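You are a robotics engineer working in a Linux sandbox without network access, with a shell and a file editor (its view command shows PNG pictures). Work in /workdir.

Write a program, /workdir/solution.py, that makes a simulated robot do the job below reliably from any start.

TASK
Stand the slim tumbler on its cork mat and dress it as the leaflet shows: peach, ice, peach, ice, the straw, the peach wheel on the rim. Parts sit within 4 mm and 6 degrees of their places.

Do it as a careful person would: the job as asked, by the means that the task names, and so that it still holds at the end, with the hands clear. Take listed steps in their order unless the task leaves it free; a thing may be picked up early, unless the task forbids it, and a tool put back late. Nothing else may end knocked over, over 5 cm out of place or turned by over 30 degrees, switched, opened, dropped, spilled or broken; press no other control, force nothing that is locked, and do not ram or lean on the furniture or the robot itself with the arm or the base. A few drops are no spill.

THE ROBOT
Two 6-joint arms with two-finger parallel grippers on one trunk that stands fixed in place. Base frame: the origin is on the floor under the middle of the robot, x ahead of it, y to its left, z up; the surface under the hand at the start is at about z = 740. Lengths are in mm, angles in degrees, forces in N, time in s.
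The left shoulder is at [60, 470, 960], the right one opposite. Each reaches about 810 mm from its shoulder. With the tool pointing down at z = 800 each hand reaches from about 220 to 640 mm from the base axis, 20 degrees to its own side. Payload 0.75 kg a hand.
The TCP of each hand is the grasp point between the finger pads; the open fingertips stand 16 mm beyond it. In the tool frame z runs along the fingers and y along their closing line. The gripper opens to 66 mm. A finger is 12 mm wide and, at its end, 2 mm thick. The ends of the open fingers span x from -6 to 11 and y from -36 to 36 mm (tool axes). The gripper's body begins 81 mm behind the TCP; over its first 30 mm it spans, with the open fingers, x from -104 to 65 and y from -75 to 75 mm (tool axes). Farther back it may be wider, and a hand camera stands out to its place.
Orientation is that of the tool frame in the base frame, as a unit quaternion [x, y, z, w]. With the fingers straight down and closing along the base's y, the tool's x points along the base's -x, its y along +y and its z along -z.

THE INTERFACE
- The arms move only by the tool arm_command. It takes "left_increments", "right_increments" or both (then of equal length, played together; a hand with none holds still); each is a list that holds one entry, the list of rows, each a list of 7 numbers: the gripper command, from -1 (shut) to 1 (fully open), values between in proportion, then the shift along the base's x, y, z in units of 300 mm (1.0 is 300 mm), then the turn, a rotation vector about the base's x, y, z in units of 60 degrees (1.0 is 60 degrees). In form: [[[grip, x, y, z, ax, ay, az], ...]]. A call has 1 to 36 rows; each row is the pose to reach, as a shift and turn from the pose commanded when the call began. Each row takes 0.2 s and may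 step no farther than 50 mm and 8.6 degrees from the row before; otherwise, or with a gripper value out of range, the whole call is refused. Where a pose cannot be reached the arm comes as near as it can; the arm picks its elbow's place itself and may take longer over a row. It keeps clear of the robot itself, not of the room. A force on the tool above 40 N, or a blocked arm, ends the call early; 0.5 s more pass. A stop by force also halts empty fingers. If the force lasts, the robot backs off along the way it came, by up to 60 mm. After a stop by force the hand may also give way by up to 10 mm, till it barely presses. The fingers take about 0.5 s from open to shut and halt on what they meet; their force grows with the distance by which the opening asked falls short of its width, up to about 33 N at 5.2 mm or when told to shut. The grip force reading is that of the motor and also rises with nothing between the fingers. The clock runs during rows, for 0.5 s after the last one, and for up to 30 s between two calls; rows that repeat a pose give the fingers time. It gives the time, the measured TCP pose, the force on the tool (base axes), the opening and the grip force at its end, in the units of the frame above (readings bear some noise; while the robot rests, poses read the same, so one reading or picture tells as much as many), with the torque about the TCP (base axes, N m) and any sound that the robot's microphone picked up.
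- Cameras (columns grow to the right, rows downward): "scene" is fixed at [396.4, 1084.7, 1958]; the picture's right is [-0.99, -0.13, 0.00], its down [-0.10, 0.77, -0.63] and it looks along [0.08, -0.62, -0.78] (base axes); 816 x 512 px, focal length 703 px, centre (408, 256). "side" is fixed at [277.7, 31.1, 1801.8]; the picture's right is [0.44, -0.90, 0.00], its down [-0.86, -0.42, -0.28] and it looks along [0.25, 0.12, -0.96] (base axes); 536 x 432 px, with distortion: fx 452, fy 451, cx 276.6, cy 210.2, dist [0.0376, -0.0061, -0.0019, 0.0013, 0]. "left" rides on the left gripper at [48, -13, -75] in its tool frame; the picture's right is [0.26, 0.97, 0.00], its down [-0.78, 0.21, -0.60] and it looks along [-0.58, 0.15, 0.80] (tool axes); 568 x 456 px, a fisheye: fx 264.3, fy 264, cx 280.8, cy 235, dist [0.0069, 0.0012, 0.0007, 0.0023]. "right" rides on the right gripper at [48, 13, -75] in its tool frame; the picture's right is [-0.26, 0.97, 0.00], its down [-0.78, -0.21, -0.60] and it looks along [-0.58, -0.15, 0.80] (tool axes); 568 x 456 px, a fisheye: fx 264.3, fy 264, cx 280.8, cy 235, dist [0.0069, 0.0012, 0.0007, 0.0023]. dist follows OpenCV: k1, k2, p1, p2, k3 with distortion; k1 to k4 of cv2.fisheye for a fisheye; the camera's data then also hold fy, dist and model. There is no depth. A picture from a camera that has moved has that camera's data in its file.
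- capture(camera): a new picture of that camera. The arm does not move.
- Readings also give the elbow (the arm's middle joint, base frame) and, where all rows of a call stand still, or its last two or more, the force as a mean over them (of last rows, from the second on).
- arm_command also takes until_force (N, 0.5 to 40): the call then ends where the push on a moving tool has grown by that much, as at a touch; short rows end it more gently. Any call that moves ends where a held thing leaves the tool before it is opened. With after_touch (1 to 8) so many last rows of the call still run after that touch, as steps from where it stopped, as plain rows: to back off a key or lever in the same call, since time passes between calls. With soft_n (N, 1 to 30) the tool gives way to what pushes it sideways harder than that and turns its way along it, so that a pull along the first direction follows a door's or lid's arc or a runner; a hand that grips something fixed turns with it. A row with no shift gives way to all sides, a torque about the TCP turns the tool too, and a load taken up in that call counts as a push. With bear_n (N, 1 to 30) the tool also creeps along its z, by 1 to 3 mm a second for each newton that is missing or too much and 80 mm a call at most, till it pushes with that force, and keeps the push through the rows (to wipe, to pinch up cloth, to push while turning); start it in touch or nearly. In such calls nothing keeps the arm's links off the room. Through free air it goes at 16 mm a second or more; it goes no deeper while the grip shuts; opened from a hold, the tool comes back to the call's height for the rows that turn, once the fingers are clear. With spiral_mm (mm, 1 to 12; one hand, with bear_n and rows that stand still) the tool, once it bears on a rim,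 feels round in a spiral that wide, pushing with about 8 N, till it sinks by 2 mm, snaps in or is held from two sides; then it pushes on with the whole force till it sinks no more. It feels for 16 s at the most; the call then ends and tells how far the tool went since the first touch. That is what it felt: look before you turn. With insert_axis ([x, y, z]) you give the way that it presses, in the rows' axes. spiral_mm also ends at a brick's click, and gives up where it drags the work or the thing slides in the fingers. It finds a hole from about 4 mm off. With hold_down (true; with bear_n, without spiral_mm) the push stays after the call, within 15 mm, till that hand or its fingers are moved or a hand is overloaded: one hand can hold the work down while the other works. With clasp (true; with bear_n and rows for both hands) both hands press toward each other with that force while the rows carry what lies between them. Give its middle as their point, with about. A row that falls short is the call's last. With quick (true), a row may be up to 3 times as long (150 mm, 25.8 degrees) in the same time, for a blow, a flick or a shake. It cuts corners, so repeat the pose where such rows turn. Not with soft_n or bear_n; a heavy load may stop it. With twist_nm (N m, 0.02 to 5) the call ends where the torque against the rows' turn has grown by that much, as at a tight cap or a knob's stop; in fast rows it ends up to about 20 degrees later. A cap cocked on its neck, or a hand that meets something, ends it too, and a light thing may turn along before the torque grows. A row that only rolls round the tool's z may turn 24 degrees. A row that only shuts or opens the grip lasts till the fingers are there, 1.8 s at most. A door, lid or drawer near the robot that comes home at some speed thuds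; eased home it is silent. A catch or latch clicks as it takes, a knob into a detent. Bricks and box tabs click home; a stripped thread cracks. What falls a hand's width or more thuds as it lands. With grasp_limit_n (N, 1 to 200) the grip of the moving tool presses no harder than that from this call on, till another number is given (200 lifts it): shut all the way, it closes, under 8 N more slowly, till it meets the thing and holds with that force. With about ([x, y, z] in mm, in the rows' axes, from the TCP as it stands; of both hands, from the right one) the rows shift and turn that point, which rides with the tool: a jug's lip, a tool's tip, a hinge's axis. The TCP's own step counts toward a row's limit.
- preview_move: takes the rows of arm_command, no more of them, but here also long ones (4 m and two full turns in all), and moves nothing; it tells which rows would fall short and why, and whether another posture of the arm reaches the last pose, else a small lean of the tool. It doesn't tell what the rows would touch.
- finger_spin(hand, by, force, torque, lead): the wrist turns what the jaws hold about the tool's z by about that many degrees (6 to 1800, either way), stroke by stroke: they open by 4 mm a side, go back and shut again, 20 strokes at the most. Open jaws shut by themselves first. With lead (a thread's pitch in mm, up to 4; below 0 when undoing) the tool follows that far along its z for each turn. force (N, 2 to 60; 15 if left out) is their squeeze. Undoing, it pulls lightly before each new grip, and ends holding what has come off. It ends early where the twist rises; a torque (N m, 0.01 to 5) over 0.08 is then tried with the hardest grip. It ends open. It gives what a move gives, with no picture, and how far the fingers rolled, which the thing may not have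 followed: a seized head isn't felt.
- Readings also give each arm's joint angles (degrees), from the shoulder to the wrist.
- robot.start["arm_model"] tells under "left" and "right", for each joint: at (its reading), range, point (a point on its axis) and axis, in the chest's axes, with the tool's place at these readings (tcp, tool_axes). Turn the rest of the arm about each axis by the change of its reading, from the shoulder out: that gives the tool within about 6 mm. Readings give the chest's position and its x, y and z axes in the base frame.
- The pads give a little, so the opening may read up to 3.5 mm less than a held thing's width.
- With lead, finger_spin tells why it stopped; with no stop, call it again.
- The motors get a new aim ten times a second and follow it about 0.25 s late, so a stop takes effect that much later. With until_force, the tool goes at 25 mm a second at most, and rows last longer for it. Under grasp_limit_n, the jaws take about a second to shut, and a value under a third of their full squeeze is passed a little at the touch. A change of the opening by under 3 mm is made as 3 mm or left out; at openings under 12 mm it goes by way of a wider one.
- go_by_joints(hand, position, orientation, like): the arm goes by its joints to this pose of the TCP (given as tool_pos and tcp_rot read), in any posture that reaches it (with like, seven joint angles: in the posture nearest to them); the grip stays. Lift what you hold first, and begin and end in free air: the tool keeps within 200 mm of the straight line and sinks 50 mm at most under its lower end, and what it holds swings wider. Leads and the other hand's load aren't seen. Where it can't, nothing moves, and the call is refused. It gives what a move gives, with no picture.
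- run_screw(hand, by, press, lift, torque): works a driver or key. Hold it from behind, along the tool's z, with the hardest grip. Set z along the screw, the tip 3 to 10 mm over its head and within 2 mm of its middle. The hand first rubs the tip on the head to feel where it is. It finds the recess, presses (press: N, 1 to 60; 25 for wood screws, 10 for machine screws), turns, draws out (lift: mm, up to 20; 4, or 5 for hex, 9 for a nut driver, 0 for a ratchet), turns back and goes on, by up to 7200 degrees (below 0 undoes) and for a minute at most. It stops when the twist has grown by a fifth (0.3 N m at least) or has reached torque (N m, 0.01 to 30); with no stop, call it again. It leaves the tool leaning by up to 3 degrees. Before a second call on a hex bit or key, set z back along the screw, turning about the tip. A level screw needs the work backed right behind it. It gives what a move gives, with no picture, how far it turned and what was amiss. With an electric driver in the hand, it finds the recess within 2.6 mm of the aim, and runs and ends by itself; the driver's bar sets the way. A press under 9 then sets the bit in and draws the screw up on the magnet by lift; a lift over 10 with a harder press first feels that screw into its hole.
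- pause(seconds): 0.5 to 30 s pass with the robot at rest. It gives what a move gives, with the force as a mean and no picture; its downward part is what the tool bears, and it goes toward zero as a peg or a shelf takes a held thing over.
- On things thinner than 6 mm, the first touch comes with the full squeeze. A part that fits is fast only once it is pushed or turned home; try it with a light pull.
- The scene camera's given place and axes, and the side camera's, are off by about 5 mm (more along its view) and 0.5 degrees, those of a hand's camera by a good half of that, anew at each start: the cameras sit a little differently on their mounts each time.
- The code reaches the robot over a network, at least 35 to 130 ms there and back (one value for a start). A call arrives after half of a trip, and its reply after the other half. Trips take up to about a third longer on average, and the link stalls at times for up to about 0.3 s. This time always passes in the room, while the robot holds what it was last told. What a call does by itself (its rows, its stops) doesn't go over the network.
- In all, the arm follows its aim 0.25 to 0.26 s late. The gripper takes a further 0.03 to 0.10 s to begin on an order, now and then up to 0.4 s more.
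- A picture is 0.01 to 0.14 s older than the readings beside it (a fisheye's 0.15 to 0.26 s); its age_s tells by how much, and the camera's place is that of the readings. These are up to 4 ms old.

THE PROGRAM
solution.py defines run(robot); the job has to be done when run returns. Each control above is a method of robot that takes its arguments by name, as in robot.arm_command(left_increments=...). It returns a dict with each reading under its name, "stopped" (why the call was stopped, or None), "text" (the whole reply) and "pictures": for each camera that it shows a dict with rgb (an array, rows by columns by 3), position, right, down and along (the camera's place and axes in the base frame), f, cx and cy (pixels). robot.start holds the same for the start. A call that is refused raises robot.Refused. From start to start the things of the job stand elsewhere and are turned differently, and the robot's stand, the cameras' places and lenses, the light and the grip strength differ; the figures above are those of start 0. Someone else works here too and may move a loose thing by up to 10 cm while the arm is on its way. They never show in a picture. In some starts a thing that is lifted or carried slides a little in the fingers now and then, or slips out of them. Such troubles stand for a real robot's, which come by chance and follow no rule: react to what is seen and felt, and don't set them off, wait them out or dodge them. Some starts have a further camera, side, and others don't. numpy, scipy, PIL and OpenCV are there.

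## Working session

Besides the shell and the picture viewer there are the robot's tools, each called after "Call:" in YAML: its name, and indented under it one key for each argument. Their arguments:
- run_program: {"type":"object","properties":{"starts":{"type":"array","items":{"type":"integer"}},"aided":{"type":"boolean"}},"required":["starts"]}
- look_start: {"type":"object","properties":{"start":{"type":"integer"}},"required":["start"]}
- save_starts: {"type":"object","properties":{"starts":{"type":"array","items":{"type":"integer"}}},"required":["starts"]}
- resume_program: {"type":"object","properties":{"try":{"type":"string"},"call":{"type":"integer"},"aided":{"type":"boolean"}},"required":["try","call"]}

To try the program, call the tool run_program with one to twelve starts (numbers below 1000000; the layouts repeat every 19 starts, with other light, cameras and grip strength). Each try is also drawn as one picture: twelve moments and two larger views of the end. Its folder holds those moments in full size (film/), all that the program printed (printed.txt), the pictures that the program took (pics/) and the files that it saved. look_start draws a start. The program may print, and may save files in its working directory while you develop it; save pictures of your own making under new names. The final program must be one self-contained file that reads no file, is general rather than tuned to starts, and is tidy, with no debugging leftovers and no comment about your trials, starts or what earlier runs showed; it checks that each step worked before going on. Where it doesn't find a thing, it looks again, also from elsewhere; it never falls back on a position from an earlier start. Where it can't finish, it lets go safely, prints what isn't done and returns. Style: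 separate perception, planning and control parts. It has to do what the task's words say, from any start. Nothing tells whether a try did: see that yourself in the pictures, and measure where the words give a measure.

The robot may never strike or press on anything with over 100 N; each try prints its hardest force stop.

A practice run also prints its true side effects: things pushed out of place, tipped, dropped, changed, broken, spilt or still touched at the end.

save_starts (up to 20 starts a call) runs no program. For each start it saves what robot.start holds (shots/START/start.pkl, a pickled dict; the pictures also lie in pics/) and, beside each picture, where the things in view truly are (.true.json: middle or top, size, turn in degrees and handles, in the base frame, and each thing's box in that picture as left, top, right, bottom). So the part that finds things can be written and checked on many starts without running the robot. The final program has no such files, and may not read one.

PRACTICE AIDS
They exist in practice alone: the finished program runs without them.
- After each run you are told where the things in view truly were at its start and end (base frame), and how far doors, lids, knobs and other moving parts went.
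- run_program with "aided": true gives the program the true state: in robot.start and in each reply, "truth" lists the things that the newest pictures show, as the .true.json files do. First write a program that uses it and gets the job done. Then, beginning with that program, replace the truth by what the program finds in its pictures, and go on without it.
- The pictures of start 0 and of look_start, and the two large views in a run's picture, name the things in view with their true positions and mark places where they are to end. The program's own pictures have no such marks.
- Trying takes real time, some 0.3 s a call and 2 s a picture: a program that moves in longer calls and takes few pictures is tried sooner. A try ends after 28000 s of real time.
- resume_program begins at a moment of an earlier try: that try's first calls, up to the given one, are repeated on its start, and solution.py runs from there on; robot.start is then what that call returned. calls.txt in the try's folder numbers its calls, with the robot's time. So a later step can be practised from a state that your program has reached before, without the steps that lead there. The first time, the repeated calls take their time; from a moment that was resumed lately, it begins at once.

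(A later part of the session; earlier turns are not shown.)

```bash
cd /workdir && cat src/p2_perception.py
```

```text
# ======================================================================================
# The things
# ======================================================================================

GLASS_RADIUS, GLASS_BORE, GLASS_HEIGHT = 29.0, 26.0, 160.0
STRAW_RADIUS, STRAW_LENGTH = 3.0, 190.0
WHEEL_RADIUS = 25.0
PEACH_SIDE, ICE_SIDE = 27.5, 33.0


@dataclass(eq=False)
class Kind:
    """What a thing looks like: a convex shape that stands out in one colour channel."""
    shape: np.ndarray
    channel: str
    level: float            # the channel's usual step at the outline
    height: float = 0.0     # of its origin over the table, where it is laid out
    period: float = 0.0     # the turn about its z after which it looks the same; 0 if round
    radius: float = 0.0     # of the blob that it makes, seen from above
    tall: bool = False      # whether it may hide other things
    bulk: np.ndarray = None     # points all over it, where the shape alone won't do

    def __post_init__(self):
        self.bulk = self.shape if self.bulk is None else self.bulk


MAT = Kind(np.vstack([ring(46.9, -11), ring(48.7, -1.5), ring(47.3, 0)]), "warm", 35, 11, 0, 48)
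GLASS = Kind(np.vstack([ring(r, z) for r, z in [(29.6, -18.2), (30, -2.2), (29.4, -0.6), (27.8, 0)]]), "pink", 22, 160, 0, 29, True,
             np.vstack([ring(GLASS_RADIUS, z, 24) for z in np.linspace(-GLASS_HEIGHT, 0, 9)]))
BOARD = Kind(np.vstack([rounded_rectangle(169.3, 109.3, 3, z) for z in (-10, 0)]), "warm", 35, 10, 180, 66)
PAN = Kind(np.vstack([rounded_rectangle(142, 91.5, 12, -0.7), rounded_rectangle(120, 70, 11, -12)]),
           "warm", 25, 12, 180, 55)
STAND = Kind(rounded_cube(50, 1), "warm", 35, 25, 90, 30, True)
PEACH = Kind(rounded_cube(PEACH_SIDE, 2.2), "yellow", 70, 24.5, 90, 17, True)
ICE = Kind(rounded_cube(ICE_SIDE, 8), "sparkle", 10, 20, 90, 19)
WHEEL = Kind(np.vstack([ring(WHEEL_RADIUS, s)[:, [0, 2, 1]] for s in (-5, 5)]), "yellow", 70, 46, 180, 17, True)
STRAW = Kind(np.vstack([ring(STRAW_RADIUS, s * STRAW_LENGTH / 2, 12) for s in (-1, 1)]), "pink", 45, 101, 0, 3,
             True, np.vstack([ring(STRAW_RADIUS, z * STRAW_LENGTH, 4) for z in np.linspace(-0.5, 0.5, 20)]))

# Cuts through a finger in the tool frame: z, then the spans of x and of y beyond half the opening.
FINGER_CUTS = [(16.35, (-1.94, 7.95), (0.0, 1.7)), (-14, (-12.7, 14.05), (2.9, 14.9)),
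               (-36, (-21, 22), (4.5, 27)), (-62, (-30, 31), (3, 44)), (-82, (-30, 31), (3, 44))]


def finger_part(width, sign, part):
    return np.array([[x, sign * (width / 2 + y), z]
                     for z, xs, ys in FINGER_CUTS[part:part + 2] for x in xs for y in ys])


# ======================================================================================
# Perception: pictures
# ======================================================================================

class Picture:
    """One picture with its lens, its colours balanced on the blue table."""
    TABLE_COLOUR = np.array([125.0, 143.0, 163.0], np.float32)
    FISHEYE_FIELD = 63.0

    def __init__(self, camera, data):
        self.camera, self.data = camera, data
        self.fisheye = data.get("model") == "fisheye"
        self.pose = pose(data["position"], from_axes([data["right"], data["down"], data["along"]]))
        self.rgb = cv2.GaussianBlur(np.asarray(data["rgb"], np.float32), (0, 0), 0.6)
        self.blind = np.zeros(self.rgb.shape[:2], np.uint8)
        if self.fisheye:
            self.blind[:] = 1
            centre = (round(data["cx"]), round(data["cy"]))
            cv2.circle(self.blind, centre, int(data["f"] * np.radians(self.FISHEYE_FIELD)), 0, -1)
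        self.blind[:2], self.blind[-2:], self.blind[:, :2], self.blind[:, -2:] = 1, 1, 1, 1
        self.channels = {}

    @property
    def eye(self):
        return self.pose[:3, 3]

    def pixels(self, points):
        x, y, z = np.moveaxis((points - self.eye) @ self.pose[:3, :3], -1, 0)
        k = self.data.get("dist", [0.0] * 5)
        if self.fisheye:
            r = np.hypot(x, y) + 1e-9
            t = np.minimum(np.arctan2(r, z), 1.8)
            scale = t * np.polyval([k[3], k[2], k[1], k[0], 1], t * t) / r
            a, b = x * scale, y * scale
        else:
            a, b = x / np.maximum(z, 1), y / np.maximum(z, 1)
            r2 = np.minimum(a * a + b * b, 2.0)
            scale = np.polyval([k[4], k[1], k[0], 1], r2)
            a, b = (a * scale + 2 * k[2] * a * b + k[3] * (r2 + 2 * a * a),
                    b * scale + 2 * k[3] * a * b + k[2] * (r2 + 2 * b * b))
        f = self.data["f"]
        return np.stack([f * a + self.data["cx"], self.data.get("fy", f) * b + self.data["cy"]], -1)

    def scale_at(self, point):
        """Pixels per mm at this point."""
        return self.data["f"] / length(point - self.eye)

    def balance(self, gain):
        """Scales the colours to give the table its own. The given gain serves if too little of it shows."""
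        grid = np.stack(np.meshgrid(np.arange(380, 760, 8), np.arange(-220, 660, 8), [TABLE]), -1).reshape(-1, 3)
        uv = self.pixels(grid)
        colours = nearest(self.rgb, uv)[nearest(self.blind, uv) == 0]
        colours = colours[colours[:, 2] > max(60, 0.6 * np.median(colours[:, 2]))] if len(colours) else colours
        if len(colours) > 150:
            blueness = colours[:, 2] / (colours[:, 0] + 1)
            gain = self.TABLE_COLOUR / np.median(colours[blueness >= np.quantile(blueness, 0.35)], axis=0)
        self.rgb = self.rgb * gain
        return gain

    def channel(self, name):
        if name not in self.channels:
            r, g, b = np.moveaxis(self.rgb, -1, 0)
            self.channels[name] = {
                "warm": lambda: r - b * self.TABLE_COLOUR[0] / self.TABLE_COLOUR[2],
                "pink": lambda: np.maximum(r - 2 * g + b, 0),
                "yellow": lambda: np.maximum((r + g) / 2 - b, 0),
                "dark": lambda: np.maximum(160 - self.rgb.max(2), 0),
                "sparkle": lambda: sparkle(g),
            }[name]()
        return self.channels[name]

    def shown(self, kind):
        """How much each pixel looks like a thing of this kind, from 0 to 1."""
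        return np.clip(self.channel(kind.channel) / (1.5 * kind.level), 0, 1)

    def cover(self, mask, points, margin):
        """Marks in the mask what the convex hull of the points hides."""
        outline = Outline(self, points, 6)
        if len(outline.uv) > 2:
            polygon = [np.round(outline.uv).astype(np.int32)]
            cv2.fillPoly(mask, polygon, 1)
            cv2.polylines(mask, polygon, True, 1, 2 * margin + 1)


def nearest(image, uv):
    columns = np.clip(np.round(uv[..., 0]).astype(int), 0, image.shape[1] - 1)
    rows = np.clip(np.round(uv[..., 1]).astype(int), 0, image.shape[0] - 1)
    return image[rows, columns]


def sparkle(grey):
    """Fine texture that runs in more than one direction, as in ice."""
    dx, dy = cv2.Sobel(grey, -1, 1, 0) / 8, cv2.Sobel(grey, -1, 0, 1) / 8
    xx, xy, yy = (cv2.GaussianBlur(p, (0, 0), 1.5) for p in (dx * dx, dx * dy, dy * dy))
    return 2 * np.sqrt(np.maximum((xx + yy) / 2 - np.hypot((xx - yy) / 2, xy), 0))


class Outline:
    """Evenly spaced points on the outline of a convex shape, as a picture would show it."""

    def __init__(self, picture, corners, spacing=3.0):
        self.picture = picture
        rays = unit(corners - picture.eye)
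        middle = unit(rays.min(0) + rays.max(0))
        if (rays @ middle).min() < 0.05 or (rays @ picture.pose[:3, 2]).max() < 0.2:
            self.points, self.uv, self.normals = np.zeros((0, 3)), np.zeros((0, 2)), np.zeros((0, 2))
            return
        flat = rays @ turn_onto(UP, middle)
        first = cv2.convexHull((1000 * flat[:, :2] / flat[:, 2:]).astype(np.float32), returnPoints=False).ravel()
        second = np.roll(first, -1)
        spans = np.linalg.norm(rays[first] - rays[second], axis=1) * picture.data["f"]
        ends = np.r_[0, np.cumsum(spans)]
        count = int(np.clip(ends[-1] / spacing, 24, 240))
        along = (np.arange(count) + 0.5) * ends[-1] / count
        k = np.searchsorted(ends, along) - 1
        a, b = corners[first[k]], corners[second[k]]
        self.points = a + (b - a) * ((along - ends[k]) / spans[k])[:, None]
        self.uv = picture.pixels(self.points)
        tangents = unit(picture.pixels(self.points + 0.05 * unit(b - a)) - self.uv)
        self.normals = tangents[:, ::-1] * [1, -1] * np.sign(picture.pose[:3, 2] @ middle + 1.0)

    def motion(self, origin):
        """How the points move in the picture with a twist of the shape about the origin."""
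        slopes = np.stack([self.picture.pixels(self.points + 0.05 * e) - self.uv for e in np.eye(3)], -1) / 0.05
        return np.concatenate([slopes, np.radians(np.cross((self.points - origin)[:, None], slopes))], -1)

    def in_sight(self, hidden):
        return nearest(hidden, self.uv) == 0

    def contrast(self, shown, hidden, shifts, reach):
        """For each set of shifts of the points, the mean step from outside to inside."""
        uv = self.uv + shifts
        seen = nearest(hidden, uv) == 0
        steps = nearest(shown, uv - reach * self.normals) - nearest(shown, uv + reach * self.normals)
        return (steps * seen).sum(-1) / np.maximum(seen.sum(-1), 0.6 * len(self.uv))

    def edges(self, channel, reach):
        """For each point, how far outward the picture's best edge lies, and its step."""
        offsets = np.arange(-reach - 2, reach + 2.01, 0.5)
        uv = self.uv[:, None] + offsets[:, None] * self.normals[:, None]
        profile = map_coordinates(channel, [uv[..., 1], uv[..., 0]], order=1, mode="nearest")
        steps, offsets = profile[:, :-6] - profile[:, 6:], offsets[3:-3]
        best = np.clip(np.argmax(steps * np.exp(-0.5 * (offsets / reach) ** 2), 1), 1, len(offsets) - 2)
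        before, peak, after = (steps[np.arange(len(best)), best + k] for k in (-1, 0, 1))
        fine = np.clip(0.5 * (before - after) / np.minimum(before - 2 * peak + after, -1e-6), -1, 1)
        return offsets[best] + 0.5 * fine, peak


@dataclass
class Match:
    """A shape fitted to a picture. Its unknowns are scaled to a prior spread of one."""
    values: np.ndarray
    covariance: np.ndarray
    visible: float = 0.0    # the part of the outline that is in sight
    support: float = 0.0    # the part of that which lies on an edge
    contrast: float = 0.0


def coarse_match(picture, kind, T, root, hidden):
    """Tries the poses within the prior, given by its root, on a grid."""
    corners = placed(T, kind.shape)
    outline = Outline(picture, corners, 7)
    seen = outline.in_sight(hidden)
    if not len(seen):
        return np.zeros(6)
    motion = outline.motion(T[:3, 3]) @ root
    used = motion[seen] if seen.mean() > 0.3 else motion
    _, spreads, axes = np.linalg.svd(used.reshape(-1, 6) / np.sqrt(len(used)), full_matrices=False)
    step = max(1.5, np.cbrt(np.prod(np.maximum(7 * spreads[:3], 2)) / 12000))
    ticks = [np.arange(-n, n + 1) * step / max(s, 1e-6) for s in spreads[:3] for n in [int(3.5 * s / step)]]
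    grid = np.stack(np.meshgrid(*ticks), -1).reshape(-1, 3)
    grid = grid[(grid ** 2).sum(1) < 3.6 ** 2] @ axes[:3]
    scores = outline.contrast(picture.shown(kind), hidden, np.einsum("pij,gj->gpi", motion, grid), max(2.0, step))
    return grid[np.argmax(scores - 0.006 * (grid ** 2).sum(1))]


def match(picture, kind, T, root, hidden, search=True):
    """Fits the outline of a shape near pose T to the edges in a picture."""
    values = coarse_match(picture, kind, T, root, hidden) if search else np.zeros(6)
    channel = picture.shown(kind) * 1.5 * kind.level if kind is MAT else picture.channel(kind.channel)
    scale = picture.scale_at(T[:3, 3])
    growth, drift, noise = 0.4 + 0.15 * scale, 0.15 + 0.1 * scale, 0.7 + 0.1 * scale
    for reach in (6, 4, 3, 2.5, 2.5):
        moved = nudged(T, root @ values)
        outline = Outline(picture, placed(moved, kind.shape))
        seen = outline.in_sight(hidden)
        if seen.sum() < 8:
            return Match(values, np.eye(6))
        offsets, steps = outline.edges(channel, reach)
        good = seen & (steps > 0.3 * kind.level)
        rows = np.einsum("pi,pij->pj", outline.normals, outline.motion(moved[:3, 3])) @ root
        A = np.c_[rows, np.full(len(rows), growth), drift * outline.normals][good]
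        wanted = (offsets + rows @ values)[good]
        unknowns = np.r_[values, 0, 0, 0]
        for softness in (reach, reach / 2, 1.0):
            weights = 1 / (1 + ((wanted - A @ unknowns) / (softness * noise)) ** 2) / noise ** 2
            covariance = np.linalg.inv((A.T * weights) @ A + np.eye(9))
            unknowns = covariance @ (A.T * weights) @ wanted
        values = unknowns[:6]
    support = (abs(wanted - A @ unknowns) < 1.5 * noise).sum() / seen.sum()
    contrast = outline.contrast(picture.shown(kind), hidden, 0.0, 2.0)
    return Match(values, covariance[:6, :6], seen.mean(), support, float(contrast))


# ======================================================================================
# Perception: the estimate of the world
# ======================================================================================

class Body:
    """A camera or a thing. Its pose is in the base frame, or in the tool frame of its holder."""

    def __init__(self, name, kind, span):
        self.name, self.kind, self.span = name, kind, span
        self.pose, self.holder, self.fit = None, None, None


class ArmModel:
    """Where an arm's tool truly is: its readings plus a joint offset, a sag and a wobble."""
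    OFFSET = np.array([1.5, 1.5, 1.5, 2.5, 2.5, 2.5])
    SAG = np.array([0.0, 0.5, 0.5, 0.7, 0.7, 0.0])
    WOBBLE = np.array([0.04, 0.06, 0.06, 0.12, 0.12, 0.12])

    def __init__(self, start, side, span):
        self.side, self.span = side, span
        self.kinematics = Kinematics(start, side)
        self.errors = np.zeros(18)
        self.read(start)

    def read(self, reply):
        rotation = Rotation.from_quat(reply[self.side + "_tcp_rot"]).as_matrix()
        self.reading = pose(reply[self.side + "_tool_pos"], rotation)
        self.joints = np.array(reply[self.side + "_joint angles"])[Kinematics.JOINTS]
        self.width = reply[self.side + "_grip_width"]

    def error_terms(self):
        T, J, points = self.kinematics.forward(self.joints)
        levers = np.cross(placed(T, [0, 0, -100]) - points, -UP)
        return np.hstack([np.eye(6), np.diag((levers * J[3:].T).sum(1) / 500), np.eye(6)])

    def true_joints(self):
        return self.joints + self.error_terms() @ self.errors

    def tool(self):
        """The tool's true pose, and its twist per unit of each error."""
        true, J, _ = self.kinematics.forward(self.true_joints())
        return true @ inverse(self.kinematics.forward(self.joints)[0]) @ self.reading, J @ self.error_terms()


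class World:
    """A Kalman filter over the poses of the cameras and things and over the arms' errors."""
    THINGS = {"mat": MAT, "glass": GLASS, "board": BOARD, "pan": PAN, "stand": STAND, "peach 1": PEACH,
              "peach 2": PEACH, "wheel": WHEEL, "ice 1": ICE, "ice 2": ICE, "straw": STRAW}

    def __init__(self, start):
        self.cov = np.zeros((0, 0))
        self.arms, self.cameras, self.told_mounts, self.gains = {}, {}, {}, {}
        for side in SIDES:
            spreads = np.r_[ArmModel.OFFSET, ArmModel.SAG, ArmModel.WOBBLE]
            self.arms[side] = ArmModel(start, side, self.add_unknowns(spreads))
        for name, data in start["pictures"].items():
            camera = self.cameras[name] = Body(name, None, self.add_unknowns(np.zeros(6)))
            told = Picture(name, data).pose
            if name in SIDES:
                self.told_mounts[name] = inverse(self.arms[name].reading) @ told
                self.put(camera, self.told_mounts[name], [3, 3, 3, 0.25, 0.25, 0.25], name)
            else:
                self.put(camera, told, [6, 6, 7, 0.5, 0.5, 0.5])
        self.things = {name: Body(name, kind, self.add_unknowns(np.zeros(6))) for name, kind in self.THINGS.items()}

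    def add_unknowns(self, spreads):
        span = slice(len(self.cov), len(self.cov) + len(spreads))
        self.cov = np.pad(self.cov, (0, len(spreads)))
        self.loosen(span, spreads)
        return span

    def loosen(self, span, spreads):
        self.cov[span, span] += np.diag(np.square(spreads))

    def put(self, body, T, spreads, holder=None):
        """Starts a body's estimate anew."""
        body.pose, body.holder = T, holder
        self.cov[body.span], self.cov[:, body.span] = 0, 0
        self.loosen(body.span, spreads)

    def known(self):
        return [thing for thing in self.things.values() if thing.pose is not None]

    def tool(self, side):
        return self.arms[side].tool()[0]

    def where(self, body):
        return body.pose if body.holder is None else self.tool(body.holder) @ body.pose

    def read(self, reply):
        """Takes new readings. The farther an arm has moved, the less is known of its wobble."""
        for arm in self.arms.values():
            before = arm.joints
            arm.read(reply)
            kept = np.exp(-length(arm.joints - before) / 25 - 0.02)
            wobble = slice(arm.span.stop - 6, arm.span.stop)
            arm.errors[12:] *= kept
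            self.cov[wobble] *= kept
            self.cov[:, wobble] *= kept
            self.loosen(wobble, ArmModel.WOBBLE * np.sqrt(1 - kept ** 2))

    def sensitivity(self, body, point):
        """The body's twist about a point for a unit of each unknown."""
        G = np.zeros((6, len(self.cov)))
        axes = np.eye(3)
        if body.holder is not None:
            arm = self.arms[body.holder]
            tool, J = arm.tool()
            G[:, arm.span], axes = twists_at(point - tool[:3, 3], J), tool[:3, :3]
        if body.span is not None:
            G[:, body.span] = twists_at(point - self.where(body)[:3, 3], np.kron(np.eye(2), axes))
        return G

    def correct(self, change):
        for arm in self.arms.values():
            arm.errors += change[arm.span]
        for body in [*self.cameras.values(), *self.known()]:
            body.pose = nudged(body.pose, change[body.span])

    def develop(self, name, data):
        """Makes a Picture of a camera's data."""
        picture = Picture(name, data)
        if name in SIDES:
            self.arms[name].reading = picture.pose @ inverse(self.told_mounts[name])
        picture.pose = self.where(self.cameras[name])
        picture.field = picture.blind.copy()
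        for side, sign, part in itertools.product(SIDES, (-1, 1), range(len(FINGER_CUTS) - 1)):
            corners = placed(self.tool(side), finger_part(self.arms[side].width, sign, part))
            picture.cover(picture.blind, corners, 3)
        self.gains[name] = picture.balance(self.gains.get(name, np.ones(3, np.float32)))
        return picture

    def hidden(self, picture, point, skip=None):
        """The mask of what hides a thing at this point."""
        mask = picture.blind.copy()
        for other in self.known():
            T = self.where(other)
            if other is not skip and other.kind.tall and length(T[:3, 3] - picture.eye) < length(point - picture.eye):
                picture.cover(mask, placed(T, other.kind.bulk), 2)
        return mask

    def measure(self, picture, thing, hidden=None, search=True):
        """Fits a thing to the picture and, if it fits, corrects the estimate.

        Returns True if it was seen, False if it is missing, and None if its place is out of sight.
        """
        camera = self.cameras[picture.camera]
        picture.pose, T = self.where(camera), self.where(thing)
        H = self.sensitivity(thing, T[:3, 3]) - self.sensitivity(camera, T[:3, 3])
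        variances, axes = np.linalg.eigh(H @ self.cov @ H.T)
        spreads = np.sqrt(np.maximum(variances, 1e-8))
        hidden = self.hidden(picture, T[:3, 3], thing) if hidden is None else hidden
        fit = thing.fit = match(picture, thing.kind, T, axes * spreads, hidden, search)
        if fit.visible < 0.35:
            return None
        if fit.support < 0.5 or fit.values @ fit.values > 36:
            return False
        gain = self.cov @ H.T @ axes / spreads
        self.correct(gain @ fit.values)
        self.cov -= gain @ (np.eye(6) - fit.covariance) @ gain.T
        picture.pose = self.where(camera)
        return True

    def observe(self, picture, things):
        """Measures the things in turn. A large correction is refined in a second pass."""
        prior, before = self.cov.copy(), picture.pose
        seen = {thing: self.measure(picture, thing) for thing in things}
        if length(twist_between(before, picture.pose)[3:]) > 0.8:
            self.cov = prior
            for thing in sorted(things, key=lambda thing: not seen[thing]):
                seen[thing] = self.measure(picture, thing, search=not seen[thing])
        return seen

    def calibrate_mount(self, picture):
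        """Finds how a hand's camera sits from where it shows the fingertips."""
        side = picture.camera
        width = self.arms[side].width
        prior = self.cov.copy()
        for search, sign in itertools.product((True, False), (-1, 1)):
            if sign < 0:
                self.cov = prior.copy()
            tip = Body("fingertip", Kind(finger_part(width, sign, 0), "dark", 60), None)
            tip.pose, tip.holder = np.eye(4), side
            hidden = picture.field.copy()
            picture.pose = self.where(self.cameras[side])
            picture.cover(hidden, placed(self.tool(side), finger_part(width, sign, 1)), 2)
            if not self.measure(picture, tip, hidden, search):
                return False
        return True


# ======================================================================================
# Perception: searching
# ======================================================================================

WORK_AREA = ((280.0, -300.0), (820.0, 760.0))


def blobs(picture, kind, z, area, count):
    """The likeliest places at height z for a blob of this kind."""
    cell = 2.0
    grid = np.stack(np.meshgrid(*(np.arange(a - 80, b + 80, cell) for a, b in zip(*area)), [z], indexing="ij"), -1)
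    grid = grid[:, :, 0]
    uv = picture.pixels(grid).astype(np.float32)
    seen = (nearest(picture.blind, uv) == 0).astype(np.float32)
    shown = cv2.remap(picture.shown(kind), uv[..., 0], uv[..., 1], cv2.INTER_LINEAR) * seen
    r = np.hypot(*np.meshgrid(*[np.arange(-60, 61) * cell] * 2)) / kind.radius
    inside, outside = (abs(r - 0.95) < 0.15, abs(r - 1.5) < 0.2) if kind is GLASS else (r < 0.9, abs(r - 1.4) < 0.25)

    def mean(region):
        weights = region.astype(np.float32) / region.sum()
        return cv2.filter2D(shown, -1, weights) / np.maximum(cv2.filter2D(seen, -1, weights), 0.6)

    score = mean(inside) - mean(outside)
    score[((grid[..., :2] < area[0]) | (grid[..., :2] > area[1])).any(-1)] = 0
    places = []
    while len(places) < count and score.max() > 0.08:
        places.append(grid[np.unravel_index(score.argmax(), score.shape)])
        score[np.linalg.norm(grid - places[-1], axis=-1) < kind.radius] = 0
    return places


def candidates(picture, kind, z, area=WORK_AREA, count=6):
    """Upright things of this kind in the picture, best first, as (score, pose)."""
    found = []
    for place in blobs(picture, kind, z, area, count):
        slack = 0.15 * kind.radius + 2
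        root = np.diag([slack, slack, 0.3, 0.3, 0.3, 5.0 if kind.period else 1e-3])
        best = (0.0, None)
        for yaw in np.arange(0, kind.period or 1, 22.5):
            T = pose(place, turn(yaw * UP))
            fit = match(picture, kind, T, root, picture.blind)
            if fit.visible > 0.45 and fit.contrast * fit.support > best[0]:
                best = (fit.contrast * fit.support, nudged(T, root @ fit.values))
        if best[1] is not None:
            found.append(best)
    return sorted(found, key=lambda item: -item[0])
```

```bash
cd /workdir && cat src/p3_eyes.py src/p4_planning.py src/p5_control.py
```

```text
class Eyes:
    """Takes pictures and keeps the world up to date with them."""
    SURE = 0.42     # the least score of a find

    def __init__(self, robot, world):
        self.robot, self.world = robot, world
        self.picture = None

    def capture(self, camera):
        data = self.robot.capture(camera=camera)["pictures"][camera]
        self.picture = self.world.develop(camera, data)
        return self.picture

    def look(self, camera, picture=None):
        """Measures all known things in a new picture. Returns which of them it shows."""
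        picture = picture or self.capture(camera)
        things = [thing for thing in self.world.known() if thing.kind is not ICE]
        return self.world.observe(picture, things)

    def spot(self, picture, thing, z=None, area=WORK_AREA):
        """Searches a picture for a thing and, if it is there, takes it into the world."""
        world, kind = self.world, thing.kind
        taken = [world.where(other)[:3, 3] for other in world.known()
                 if other is not thing and other.kind.channel == kind.channel]
        for score, T in candidates(picture, kind, TABLE + kind.height if z is None else z, area):
            if score > self.SURE and all(length(T[:2, 3] - place[:2]) > 20 for place in taken):
                world.put(thing, T, [25, 25, 0.3, 0.2, 0.2, 8 if kind.period else 0])
                if world.measure(picture, thing, search=False):
                    return True
                thing.pose = None
        return False

# ======================================================================================
# Planning
# ======================================================================================

PAD = np.array([3.0, 0.0, 12.0])    # where the fingers touch what they hold, in the tool frame
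FULL_WIDTH = 66.0


class Trouble(Exception):
    """A step did not work out."""


def hand_at(point, heading, lean):
    """The pose with the pads at the point, the fingers closing level and leaning along the heading."""
    ahead, c, s = direction(heading), np.cos(np.radians(lean)), np.sin(np.radians(lean))
    x, z = -c * ahead - s * UP, s * ahead - c * UP
    R = np.array([x, np.cross(z, x), z]).T
    return pose(point - R @ PAD, R)


def hand_boxes(width):
    """Boxes round the gripper in the tool frame, as pairs of corners."""
    boxes = [((-108, -25, -150), (-30, 25, -80)), ((-42, -75, -140), (42, 75, -80)),
             ((35, -28, -110), (66, 28, -62)), ((-38, -38, -240), (38, 38, -140))]
    for z0, z1, x0, x1, thick in [(8, 16, -6, 11, 5), (0, 8, -8, 12, 9), (-15, 0, -13, 14, 15),
                                  (-35, -15, -20, 20, 24), (-80, -35, -30, 33, 40)]:
        boxes += [((x0, width / 2, z0), (x1, width / 2 + thick, z1)),
                  ((x0, -width / 2 - thick, z0), (x1, -width / 2, z1))]
    return np.array(boxes, float)


def box_points(boxes, spacing):
    return np.vstack([np.stack(np.meshgrid(*(np.linspace(a, b, 2 + int((b - a) / spacing)) for a, b in zip(*box))),
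                               -1).reshape(-1, 3) for box in boxes])


def distance_to_boxes(points, boxes):
    outside = np.maximum(boxes[:, 0] - points[:, None], points[:, None] - boxes[:, 1])
    return float(np.sqrt((np.maximum(outside, 0) ** 2).sum(-1).min()))


class Planner:
    """Picks poses and routes for one arm."""
    LONGEST_REACH = 594.0   # from shoulder to wrist

    def __init__(self, world, side):
        self.world, self.side = world, side
        self.model = world.arms[side]
        self.kinematics = self.model.kinematics

    def outward(self, point):
        return bearing(point - self.kinematics.shoulder)

    def wrist(self, T):
        """The wrist's place as seen from the shoulder."""
        return placed(T, [0, 0, -200]) - self.kinematics.shoulder

    def within_reach(self, T):
        """The pose, drawn in toward the shoulder as far as is needed."""
        wrist = self.wrist(T)
        excess = length(wrist[:2]) - np.sqrt((self.LONGEST_REACH - 3) ** 2 - wrist[2] ** 2)
        return shifted(T, -max(excess, 0) * direction(bearing(wrist)))

    def present(self):
        return self.kinematics.solve(self.world.tool(self.side), self.model.true_joints())

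    def posture(self, T):
        """The joints for a pose, with the elbow up and the wrist bent the usual way."""
        joints = self.kinematics.solve(T, [-bearing(self.wrist(T)), 30, 70, 0, 60, 0])
        if joints[4] < 0:
            joints[3:] = joints[3] + 180, -joints[4], joints[5] + 180
        return wrapped(joints)

    def strain(self, T):
        """How awkward a pose is for the arm; infinite if it is out of reach."""
        reach = length(self.wrist(T))
        if reach > self.LONGEST_REACH:
            return np.inf
        joints, limits = self.posture(T), self.kinematics.limits
        miss = length(twist_between(self.kinematics.forward(joints)[0], T))
        if miss > 0.5 or joints[4] < 12 or (joints < limits[:, 0] + 8).any() or (joints > limits[:, 1] - 8).any():
            return np.inf
        return max(reach - 555, 0) / 4 + max(30 - joints[4], 0) / 2

    def clearance(self, T, width, ignore=()):
        """The least gap that the hand and its load leave to the things and the table."""
        boxes, to_tool = hand_boxes(width), inverse(T)
        gaps = [placed(T, box_points(boxes, 1e3))[:, 2].min() - TABLE]
        loads = [placed(T @ thing.pose, thing.kind.bulk) for thing in self.world.known() if thing.holder == self.side]
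        for thing in self.world.known():
            if thing not in ignore and thing.holder != self.side:
                at, bulk = self.world.where(thing), thing.kind.bulk
                gaps.append(distance_to_boxes(placed(to_tool @ at, bulk), boxes))
                bounds = np.array([[bulk.min(0), bulk.max(0)]])
                gaps += [distance_to_boxes(placed(inverse(at), load), bounds) for load in loads]
        return min(gaps)

    def choose(self, options, width, ignore=(), rise=60.0):
        """The best of (cost, pose, ...) options that the hand can come down to from above."""
        best, best_cost = None, np.inf
        for option in sorted(options, key=lambda option: option[0]):
            cost, T = option[:2]
            if cost >= best_cost:
                break
            cost += max(self.strain(T), self.strain(shifted(T, rise * UP)))
            if cost < best_cost:
                gap = min(self.clearance(shifted(T, dz * UP), width, ignore) for dz in (0, rise / 2, rise))
                cost += np.inf if gap < 2 else 2 * max(12 - gap, 0)
                if cost < best_cost:
                    best, best_cost = option, cost
        if best is None:
            raise Trouble("no pose is in reach and clear")
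        return best[1:] if len(best) > 2 else best[1]

    def line(self, joints, goal, step=26.0):
        """Joint steps that take the tool straight to the goal."""
        start = self.kinematics.forward(joints)[0]
        way = twist_between(start, goal)
        count = int(np.ceil(max(length(way[:3]) / step, length(way[3:]) / min(5.5, step / 2), 1)))
        path = []
        for k in range(1, count + 1):
            joints = self.kinematics.solve(nudged(start, way * k / count), joints)
            path.append(joints)
        return path

    def sweep(self, joints, goal, step=26.0):
        """Even joint steps to the goal."""
        way = self.posture(goal) - joints
        speeds = np.array([self.kinematics.forward(joints + f * way)[1] @ way for f in np.linspace(0, 1, 7)])
        count = int(np.ceil(max(np.linalg.norm(speeds[:, :3], axis=1).max() / step,
                                np.linalg.norm(speeds[:, 3:], axis=1).max() / 5.5, abs(way).max() / 9, 1)))
        return [joints + way * k / count for k in range(1, count + 1)]

    def route(self, goal, width, level=False, step=26.0, gap=14.0, ignore=()):
        """Up, across and down to the goal, as low as is clear. With level, a load stays upright."""
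        joints, here = self.present(), self.world.tool(self.side)
        ends = min(self.clearance(here, width, ignore), self.clearance(goal, width, ignore))
        for height in max(here[2, 3], goal[2, 3]) + np.arange(0, 260, 15):
            first, second = (self.within_reach(shifted(T, (height - T[2, 3]) * UP)) for T in (here, goal))
            up = self.line(joints, first, step) if height > here[2, 3] + 1 else []
            across = (self.line if level else self.sweep)(up[-1] if up else joints, second, step)
            wanted = gap if height > max(here[2, 3], goal[2, 3]) else min(gap, max(ends - 1, 8))
            if all(self.clearance(self.kinematics.forward(q)[0], width, ignore) >= wanted for q in across):
                return up + across + (self.line(across[-1], goal, step) if height > goal[2, 3] + 1 else [])
        raise Trouble("no clear route")

# ======================================================================================
# Control
# ======================================================================================

class Arm:
    """Drives one arm. Its joints stick, so each command leads the way that a joint is going."""
    PLAY = np.array([0.11, 0.80, 0.14, 0.15, 0.22, 0.12])   # the lead that a joint needs to move
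    MOST_ROWS = 34

    def __init__(self, robot, world, side):
        self.robot, self.world, self.side = robot, world, side
        self.plan, self.model = Planner(world, side), world.arms[side]
        self.opening = FULL_WIDTH
        self.forget_command()

    @property
    def tool(self):
        return self.world.tool(self.side)

    @property
    def width(self):
        return self.model.width

    def forget_command(self):
        self.command, self.lead = self.model.joints.copy(), np.zeros(6)

    def play(self, joints):
        T, _, points = self.model.kinematics.forward(joints)
        reach = length((placed(T, [0, 0, -100]) - points[1])[:2])
        return self.PLAY * [1, reach / 525, 1, 1, 1, 1]

    def send(self, commands, **options):
        """Plays joint commands as rows. Returns why the call was stopped, or None."""
        forward = self.model.kinematics.forward
        start = forward(self.command)[0]
        rows = [[float(self.opening / 33 - 1), *map(float, twist_between(start, forward(q)[0]) / ([300] * 3 + [60] * 3))]
                for q in commands]
        reply = self.robot.arm_command(**{self.side + "_increments": [rows]}, **options)
        self.world.read(reply)
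        self.command = commands[-1]
        if reply["stopped"]:
            self.forget_command()
        return reply["stopped"]

    def follow(self, path, rest=2, **options):
        """Moves along a path of true joint angles, then rests for some rows."""
        joints, command, commands = self.plan.present(), self.command, []
        for following in path:
            step, play = following - joints, self.play(following)
            lead = np.clip(self.lead + step * play / 0.025, -play, play)
            command = command + step + lead - self.lead
            commands.append(command)
            joints, self.lead = following, lead
        commands += [command] * rest
        for first in range(0, len(commands), self.MOST_ROWS):
            stopped = self.send(commands[first:first + self.MOST_ROWS], **options)
            if stopped:
                raise Trouble(f"the {self.side} arm was stopped: {stopped}")

    def slide(self, goal, step=26.0, **options):
        self.follow(self.plan.line(self.plan.present(), goal, step), **options)

    def rise(self, height, step=26.0):
        self.slide(self.plan.within_reach(shifted(self.tool, height * UP)), step)

    def travel(self, goal, **options):
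        self.follow(self.plan.route(goal, self.width, **options))

    def settle(self, goal, across=0.7, down=1.0, angle=0.6, tries=4):
        """Corrects the pose till it is at the goal. Returns whether it is."""
        for attempt in range(tries + 1):
            error = twist_between(self.tool, goal)
            if length(error[:2]) < across and abs(error[2]) < down and length(error[3:]) < angle:
                return True
            if attempt < tries:
                self.slide(goal, 10.0, rest=1)
        return False

    def open(self, width=FULL_WIDTH):
        self.opening = min(width, FULL_WIDTH)
        self.send([self.command] * 2)

    def shut(self, force):
        """Shuts the fingers with this force at most. Returns the width at which they halt."""
        self.opening = 0.0
        self.send([self.command] * 3, grasp_limit_n=force)
        for _ in range(6):
            before = self.width
            self.send([self.command] * 2)
            if abs(self.width - before) < 0.3:
                break
        return self.width
```

```bash
cd /workdir && cat src/p6_job.py; for f in harness.py stub.py build.py replay.py util.py show.py t5.py tr.py; do echo "#### $f"; cat dev/$f; done
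```

```text
# ======================================================================================
# The job
# ======================================================================================

class Job:
    SAFE_HEIGHT = 985.0

    def __init__(self, robot):
        self.robot = robot
        self.world = World(robot.start)
        self.eyes = Eyes(robot, self.world)
        self.left, self.right = (Arm(robot, self.world, side) for side in SIDES)
        self.things = self.world.things
        self.glass, self.mat = self.things["glass"], self.things["mat"]

    def place_of(self, thing):
        return self.world.where(thing)[:3, 3]

    def view_pose(self, arm, point, height, lean=15.0, swing=0.0):
        heading = arm.plan.outward(point) + swing
        ahead = (height + 70) * np.tan(np.radians(lean + 8)) - 65
        return arm.plan.within_reach(hand_at(point + height * UP - ahead * direction(heading), heading, lean))

    def survey(self):
        world, eyes = self.world, self.eyes
        for camera, data in self.robot.start["pictures"].items():
            if camera not in SIDES:
                picture = world.develop(camera, data)
                eyes.look(camera, picture)
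                for name in ("glass", "mat", "board", "pan", "stand"):
                    if self.things[name].pose is None:
                        eyes.spot(picture, self.things[name])
        self.left.travel(self.view_pose(self.left, np.array([540, 310, TABLE]), 290))
        picture = eyes.capture("left")
        print("mount", world.calibrate_mount(picture))
        eyes.look("left", picture)
        self.left.travel(self.view_pose(self.left, self.place_of(self.things["board"]), 170))
        picture = eyes.capture("left")
        eyes.look("left", picture)
        for name in ("wheel", "peach 1", "peach 2"):
            print(name, eyes.spot(picture, self.things[name], area=around(self.place_of(self.things["board"]), 100)))

    def confirm(self, arm, thing):
        seen = self.eyes.look(arm.side)[thing]
        if seen is False:
            last = self.place_of(thing)
            thing.pose = None
            if not self.eyes.spot(self.eyes.picture, thing, area=around(last, 130)):
                arm.rise(max(self.SAFE_HEIGHT - arm.tool[2, 3], 10))
                arm.travel(self.view_pose(arm, last * [1, 1, 0] + TABLE * UP, 290))
                self.eyes.look(arm.side)
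                self.eyes.spot(self.eyes.picture, thing, area=around(last, 130))
            raise Trouble(f"the {thing.name} has moved")
        return seen

    def take(self, arm, thing, choose, depth, force, opening=FULL_WIDTH):
        where = self.world.where
        arm.open()
        arm.travel(arm.plan.within_reach(shifted(choose(), (depth + 70) * UP)))
        self.confirm(arm, thing)
        arm.opening = opening
        grasp = inverse(where(thing)) @ choose()
        for height in (depth + 35, depth + 12, 0):
            goal = shifted(where(thing) @ grasp, height * UP)
            arm.slide(goal, 14.0)
            if height < depth + 20:
                arm.settle(goal)
            self.confirm(arm, thing)
        arm.settle(where(thing) @ grasp, across=1.0, down=1.5, angle=1.0)
        held = inverse(arm.tool) @ where(thing)
        print("off", (held @ grasp)[:3, 3])
        print("width", arm.shut(force))
        held[1, 3] = 0
        self.world.put(thing, held, [0.8, 0.5, 0.8, 0.7, 1.0, 2.0], arm.side)
        self.eyes.look(arm.side)

    def check_load(self, arm, thing):
        self.world.loosen(thing.span, [0.5, 0.1, 0.8, 0.3, 1.0, 0.3])
        seen = self.eyes.look(arm.side)
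        if seen[thing] is False:
            self.world.loosen(thing.span, [5, 0.5, 8, 2, 8, 2])
            print("slid?", self.world.measure(self.eyes.picture, thing))
        return seen

    def let_go(self, arm, thing, width=FULL_WIDTH):
        T = self.world.where(thing)
        arm.open(width)
        self.world.put(thing, T, [2, 2, 2, 1, 1, 0])

    def stand_glass(self):
        arm, glass, mat = self.left, self.glass, self.mat

        def choose():
            point = self.place_of(glass) - 28 * UP
            options = [(abs(lean - 20) / 3 + abs(swing) / 10, hand_at(point, arm.plan.outward(point) + swing, lean))
                       for lean in (10, 15, 20, 25, 30, 35) for swing in (-30, -15, 0, 15, 30)]
            return arm.plan.choose(options, FULL_WIDTH, [glass])

        self.take(arm, glass, choose, 28, 25)
        arm.rise(26, 10.0)
        self.check_load(arm, glass)

        def over_mat(height):
            point = self.place_of(mat) + (GLASS_HEIGHT + height) * UP
            upright = turn_onto(self.world.where(glass)[:3, 2], UP) @ arm.tool[:3, :3]
            R = turn(wrapped(arm.plan.outward(point) - bearing(-upright[:, 0])) * UP) @ upright
            return pose(point - R @ glass.pose[:3, 3], R)

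        for attempt in range(3):
            try:
                arm.travel(over_mat(16), level=True, step=14.0, gap=10.0)
                for height in (8, 3):
                    self.check_load(arm, glass)
                    self.confirm(arm, mat)
                    arm.slide(over_mat(height), 8.0)
                    arm.settle(over_mat(height))
                self.confirm(arm, mat)
                break
            except Trouble as trouble:
                print(trouble)
        arm.settle(over_mat(3))
        for height in (-3, -6, -9):
            arm.slide(over_mat(height), 3.0)
            self.check_load(arm, glass)
            print("glass-mat", self.place_of(glass) - self.place_of(mat))
        self.let_go(arm, glass)
        self.eyes.look("left")
        arm.rise(60, 14.0)
        self.eyes.look("left")
        print("glass-mat", self.place_of(glass) - self.place_of(mat))

    def drop_peach(self, thing):
        arm, glass = self.left, self.glass

        def choose():
            T = self.world.where(thing)
            point = T[:3, 3] + 4 * UP
            over = self.place_of(glass) + 50 * UP
            options = [(abs(lean - 18) / 3 + arm.plan.strain(hand_at(over, arm.plan.outward(over), lean)),
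                        hand_at(point, bearing(T[:3, 0]) + quarter, lean))
                       for lean in (0, 6, 12, 18, 24, 30, 36) for quarter in (0, 90, 180, 270)]
            return arm.plan.choose(options, 44, [thing])

        self.take(arm, thing, choose, 10, 5, 44)
        arm.rise(40)
        self.check_load(arm, thing)
        heading = arm.plan.outward(self.place_of(glass))

        def over_glass(height):
            point = self.place_of(glass) + height * UP
            T = self.world.where(thing)
            upright = turn_onto(T[:3, 2], UP)
            yaw = bearing(-(upright @ arm.tool[:3, 0]))
            skew = wrapped(bearing(upright @ T[:3, 0]) - yaw, 90)
            R = turn(wrapped(heading - yaw - skew) * UP) @ upright @ arm.tool[:3, :3]
            return pose(point - R @ thing.pose[:3, 3], R)

        arm.travel(over_glass(50))
        for height in (24, 3):
            self.check_load(arm, thing)
            arm.slide(over_glass(height), 10.0)
            arm.settle(over_glass(height))
        self.check_load(arm, thing)
        arm.settle(over_glass(3))
        print("off", self.place_of(thing) - self.place_of(glass))
        arm.open(arm.width + 14)
        thing.pose, thing.holder = None, None
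        arm.rise(30)
        arm.open()
        arm.travel(hand_at(self.place_of(glass) + 60 * UP + 52 * direction(heading), heading, 0))
        self.eyes.look("left")


def around(point, reach):
    return point[:2] - reach, point[:2] + reach


def run(robot):
    job = Job(robot)
    job.survey()
    for attempt in range(3):
        try:
            job.stand_glass()
            break
        except Trouble as trouble:
            print(trouble)
    for attempt in range(3):
        try:
            job.drop_peach(job.things["peach 1"])
            break
        except Trouble as trouble:
            print(trouble)
    arm, pan = job.left, job.things["pan"]
    for height, lean, swing in [(150, 20, 0), (110, 20, 30), (110, 30, -30), (70, 35, 0), (70, 20, 0)]:
        arm.travel(job.view_pose(arm, job.place_of(pan), height, lean, swing))
        job.eyes.look("left")
#### harness.py
import sys, pickle, shutil, traceback, time, numpy as np, builtins
np.set_printoptions(precision=1,suppress=True,linewidth=190)
QUIET=False
class Rec:
    def __init__(s,robot): s.r=robot; s.start=robot.start; s.Refused=robot.Refused; s.log=[]
    def __getattr__(s,name):
        def call(**kw):
            try: rep=getattr(s.r,name)(**kw)
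            except s.Refused as e: s.log.append((name,kw,('refused',str(e)))); raise
            s.log.append((name,kw,rep))
            if rep.get('stopped'): print('  STOP',rep['stopped'])
            if 'ound' in rep.get('text','') and name!='capture':
                for l in rep['text'].split('\n'):
                    if 'ound' in l: print('  ',l[:150])
            return rep
        return call
def run(robot,entry=None):
    shutil.copy('/workdir/dev/main.py','main_used.py')
    import main
    r=Rec(robot); pr=builtins.print; t0=time.process_time()
    def p(*a,**k): QUIET or pr(f'[{len(r.log)}]',*a,**k)
    main.print=p
    try: (entry or main.run)(r)
    except Exception: traceback.print_exc(file=sys.stdout)
    finally:
        pr('calls',len(r.log),'pics',sum(l[0]=='capture' for l in r.log),'cpu',round(time.process_time()-t0))
        pickle.dump((r.start,r.log),open('log.pkl','wb'))
#### stub.py
import sys; sys.path.insert(0,'/workdir/dev')
from harness import run
#### build.py
import glob,sys
src='\n'.join(open(f).read().rstrip('\n')+'\n\n' for f in sorted(glob.glob('/workdir/src/p*.py'))).rstrip('\n')+'\n'
open('/workdir/dev/main.py','w').write(src)
if 'final' in sys.argv: open('/workdir/solution.py','w').write(src)
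#### replay.py
"""replay.py RUN [cur] : replays a run; import and use play(run) for snapshots"""
import sys; sys.path.insert(0,'/workdir/dev')
import importlib.util, pickle, copy, glob, numpy as np, traceback
class End(BaseException): pass
class Robot:
    class Refused(Exception): pass
    def __init__(s,start,log): s.start,s.log,s.k=start,log,0; s.truth=start.get('truth')
    def __getattr__(s,name):
        def call(**kw):
            if s.k>=len(s.log): raise End
            n,k0,rep=s.log[s.k]
            while name=='capture' and n!='capture':
                if not isinstance(rep,tuple): s.world.read(rep); s.last=rep
                s.k+=1
                if s.k>=len(s.log): raise End
                n,k0,rep=s.log[s.k]
            if name!='capture' and n=='capture': return dict(s.last,stopped=None)
            if k0.get('camera')!=kw.get('camera'): print('DIVERGED at',s.k,n,name); raise End
            if name!='capture': s.last=rep
            s.k+=1
            if isinstance(rep,tuple): raise s.Refused(rep[1])
            if name=='capture': s.truth=rep.get('truth')
            return rep
        return call
def folder(run):
    a=str(run).split('/'); return glob.glob(f'/workdir/runs/{int(a[0]):03d}_'+(f'start{a[1]}' if len(a)>1 else '*'))[0]
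def load(run,cur=False):
    d=folder(run)
    if cur: import main as m
    else:
        sp=importlib.util.spec_from_file_location('main',d+'/main_used.py'); m=importlib.util.module_from_spec(sp); sys.modules['main']=m; sp.loader.exec_module(m)
    return m,pickle.load(open(d+'/log.pkl','rb'))
def play(run,cur=False,quiet=True,hook=None):
    """returns list of dict(k,pic,before,after,seen,truth) for each observe"""
    m,(st,log)=load(run,cur); r=Robot(st,log); S=[]
    m.print=(lambda *a,**k:None) if quiet else (lambda *a,**k:print(f'[{r.k}]',*a,**k))
    orig=m.World.observe
    def cp(w): return copy.deepcopy(w,{id(t.kind):t.kind for t in w.things.values()})
    def obs(w,pic,things,*a,**kw):
        b=cp(w); seen=orig(w,pic,things,*a,**kw); p=copy.copy(pic)
        S.append(dict(k=r.k,pic=p,before=b,after=cp(w),seen={t.name:v for t,v in seen.items()},truth=r.truth))
        return seen
    m.World.observe=obs; init=m.World.__init__
    def ini(w,*a): init(w,*a); r.world=w
    m.World.__init__=ini
    if hook: hook(m,r)
    try: m.run(r)
    except End: pass
    except Exception as e: print('EXC',repr(e)); quiet or traceback.print_exc()
    m.World.observe=orig; m.World.__init__=init; del m.print
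    return m,S,log
#### util.py
import sys; sys.path.insert(0,'/workdir/dev')
import numpy as np, pickle, cv2, time
import main as M
from main import *
from geo import load_start, truth
from montage import montage
np.set_printoptions(precision=2,suppress=True,linewidth=190)
KEY={'mat':'mat','glass':'tumbler','board':'board','pan':'pan','stand':'stand','peach':'piece','wheel':'wheel','ice':'ice block','straw':'striped'}
def trues(T,name): return [t for t in T or [] if KEY[name.split()[0]] in t['name']]
def true_pose(t,kind):
    c=np.array(t['centre'],float)
    if kind in (M.MAT,M.BOARD,M.PAN): c[2]=TABLE+kind.height
    if kind is M.GLASS: c[2]+=80
    return pose(c,turn(t['yaw']*UP))
def canvas(pic,k=2): return cv2.resize(np.clip(pic.rgb,0,255).astype(np.uint8)[...,::-1],None,fx=k,fy=k,interpolation=cv2.INTER_CUBIC)
def draw(im,pic,pts,col=(0,255,0),k=2):
    o=Outline(pic,pts,4)
    for u in o.uv:
        if abs(u).max()<2000: cv2.circle(im,tuple(((u+.5)*k-.5).round().astype(int)),1 if k>1.5 else 0,col,-1)
def overlay(W,pic,seen={},k=2):
    im=canvas(pic,k); b=cv2.resize(pic.blind,None,fx=k,fy=k,interpolation=cv2.INTER_NEAREST)
    cv2.drawContours(im,cv2.findContours(b,cv2.RETR_LIST,cv2.CHAIN_APPROX_NONE)[0],-1,(255,255,0),1)
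    for t in W.known(): draw(im,pic,placed(W.where(t),t.kind.shape),{True:(0,255,0),False:(0,0,255),None:(255,0,255)}[seen.get(t)],k)
    return im
#### show.py
"""show.py RUN 'list of call numbers or None' [cols] [scale] [cur]"""
from replay import *
a=sys.argv; m,S,log=play(a[1],'cur' in a)
from util import *
want=eval(a[2]) if len(a)>2 else None
ims=[];lab=[]
for s in S:
    W=s['after']
    if want is None:
        o=[]
        for n,v in s['seen'].items():
            t=W.things[n]
            if v is None: continue
            tt=trues(s['truth'],n); e=''
            if tt:
                d=[W.where(t)[:3,3]-true_pose(x,t.kind)[:3,3] for x in tt]; e=str(min(d,key=length).round(1).tolist()).replace(' ','')
            o.append(f"{n[:2]+n[-1]}{'' if v else ' MISS'} {t.fit.support:.2f}{e}")
        print(s['k'],s['pic'].camera[:2],' '.join(o))
    elif s['k'] in want or want=='all':
        k=float(a[4]) if len(a)>4 else 1
        ims.append(overlay(W,s['pic'],{W.things[n]:v for n,v in s['seen'].items()},k)); lab.append(s['k'])
if ims: cv2.imwrite('/workdir/tmp/a.png',montage(ims,int(a[3]) if len(a)>3 else 3,1,lab))
#### t5.py
from replay import *
a=sys.argv; want=eval(a[1]); z=float(a[2]); SS={}
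for run in {w[0] for w in want}: m,SS[run],log=play(run)
from util import *
ims=[]
for run,k,name in want:
    s=min(SS[run],key=lambda x:abs(x['k']-k)); W=s['after']; p=s['pic']; t=W.things[name]
    im=canvas(p,z); draw(im,p,placed(W.where(t),t.kind.shape),k=z); u=(p.pixels(W.where(t)[:3,3])*z).astype(int)
    im=cv2.copyMakeBorder(im,300,300,425,425,0); ims.append(im[u[1]:u[1]+600,u[0]:u[0]+850])
cv2.imwrite('../tmp/a.png',montage(ims,2,1))
#### tr.py
"""tr.py RUN key from to: truth of things matching key relative to the glass/mat"""
from replay import *
a=sys.argv; st,log=pickle.load(open(folder(a[1])+'/log.pkl','rb'))
for k,(n,kw,r) in enumerate(log):
    if n=='capture' and int(a[3])<=k+1<=int(a[4]):
        print(k+1,' | '.join(f"{t['name'].split()[-1]} {[round(x) for x in t['centre']]} y{t['yaw']:.0f} t{t['tilt']} {t['foot_top_z']}" for t in r['truth'] if any(q in t['name'] for q in a[2].split(','))))
```

View /workdir/start0/pics/000_scene.png

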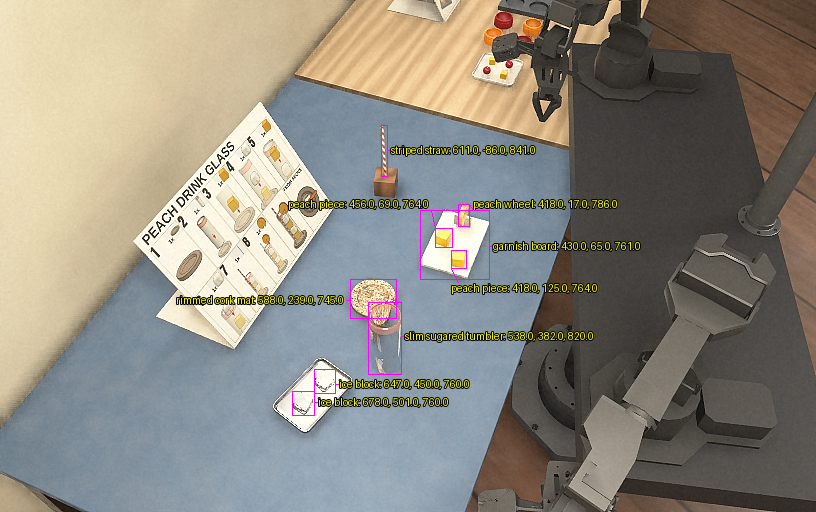

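```bash
cd /workdir && ls tmp | head -50; ls pics | head; ls runs/007_start0 runs/007_start0/film; cat shots/0/pics/*scene*.true.json | head -c 3500
```

```text
a.png
b.png
m1.png
m2.png
runs/007_start0:
calls.txt
film
film.png
log.pkl
main_used.py
pics
printed.txt
solution.py

runs/007_start0/film:
00_0s.png
01_15s.png
02_25s.png
03_32s.png
04_43s.png
05_55s.png
06_67s.png
07_79s.png
08_93s.png
09_99s.png
10_111s.png
11_119s.png
{"time_s": 0.0, "things": [{"name": "rimmed cork mat", "centre": [588.0, 239.0, 745.0], "size": [96.0, 96.0, 11.0], "yaw": -75.0, "tilt": 0, "foot_top_z": [740.0, 751.0], "box": [350, 279, 396, 318]}, {"name": "slim sugared tumbler", "centre": [538.0, 382.0, 820.0], "size": [58.0, 58.0, 160.0], "yaw": -92.0, "tilt": 0, "foot_top_z": [740.0, 900.0], "box": [368, 302, 401, 374]}, {"name": "peach piece", "centre": [418.0, 125.0, 764.0], "size": [29.0, 29.0, 29.0], "yaw": -91.0, "tilt": 0, "foot_top_z": [750.0, 779.0], "box": [451, 250, 466, 268]}, {"name": "ice block", "centre": [678.0, 501.0, 760.0], "size": [34.0, 33.0, 34.0], "yaw": -112.0, "tilt": 7, "foot_top_z": [740.0, 780.0], "box": [292, 391, 314, 415]}, {"name": "peach piece", "centre": [456.0, 69.0, 764.0], "size": [29.0, 29.0, 29.0], "yaw": -111.0, "tilt": 0, "foot_top_z": [750.0, 779.0], "box": [435, 228, 452, 247]}, {"name": "ice block", "centre": [647.0, 450.0, 760.0], "size": [34.0, 33.0, 34.0], "yaw": -126.0, "tilt": 7, "foot_top_z": [740.0, 780.0], "box": [314, 369, 335, 393]}, {"name": "peach wheel", "centre": [418.0, 17.0, 786.0], "size": [50.0, 10.0, 50.0], "yaw": -103.0, "tilt": 0, "foot_top_z": [761.0, 811.0], "box": [458, 204, 469, 226]}, {"name": "striped straw", "centre": [611.0, -86.0, 841.0], "size": [6.0, 6.0, 190.0], "yaw": -90.0, "tilt": 2, "foot_top_z": [746.0, 936.0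], "box": [381, 125, 387, 176]}, {"name": "garnish board", "centre": [430.0, 65.0, 761.0], "size": [170.0, 110.0, 42.0], "yaw": -103.0, "tilt": 0, "foot_top_z": [740.0, 782.0], "box": [420, 210, 489, 279]}]}
```

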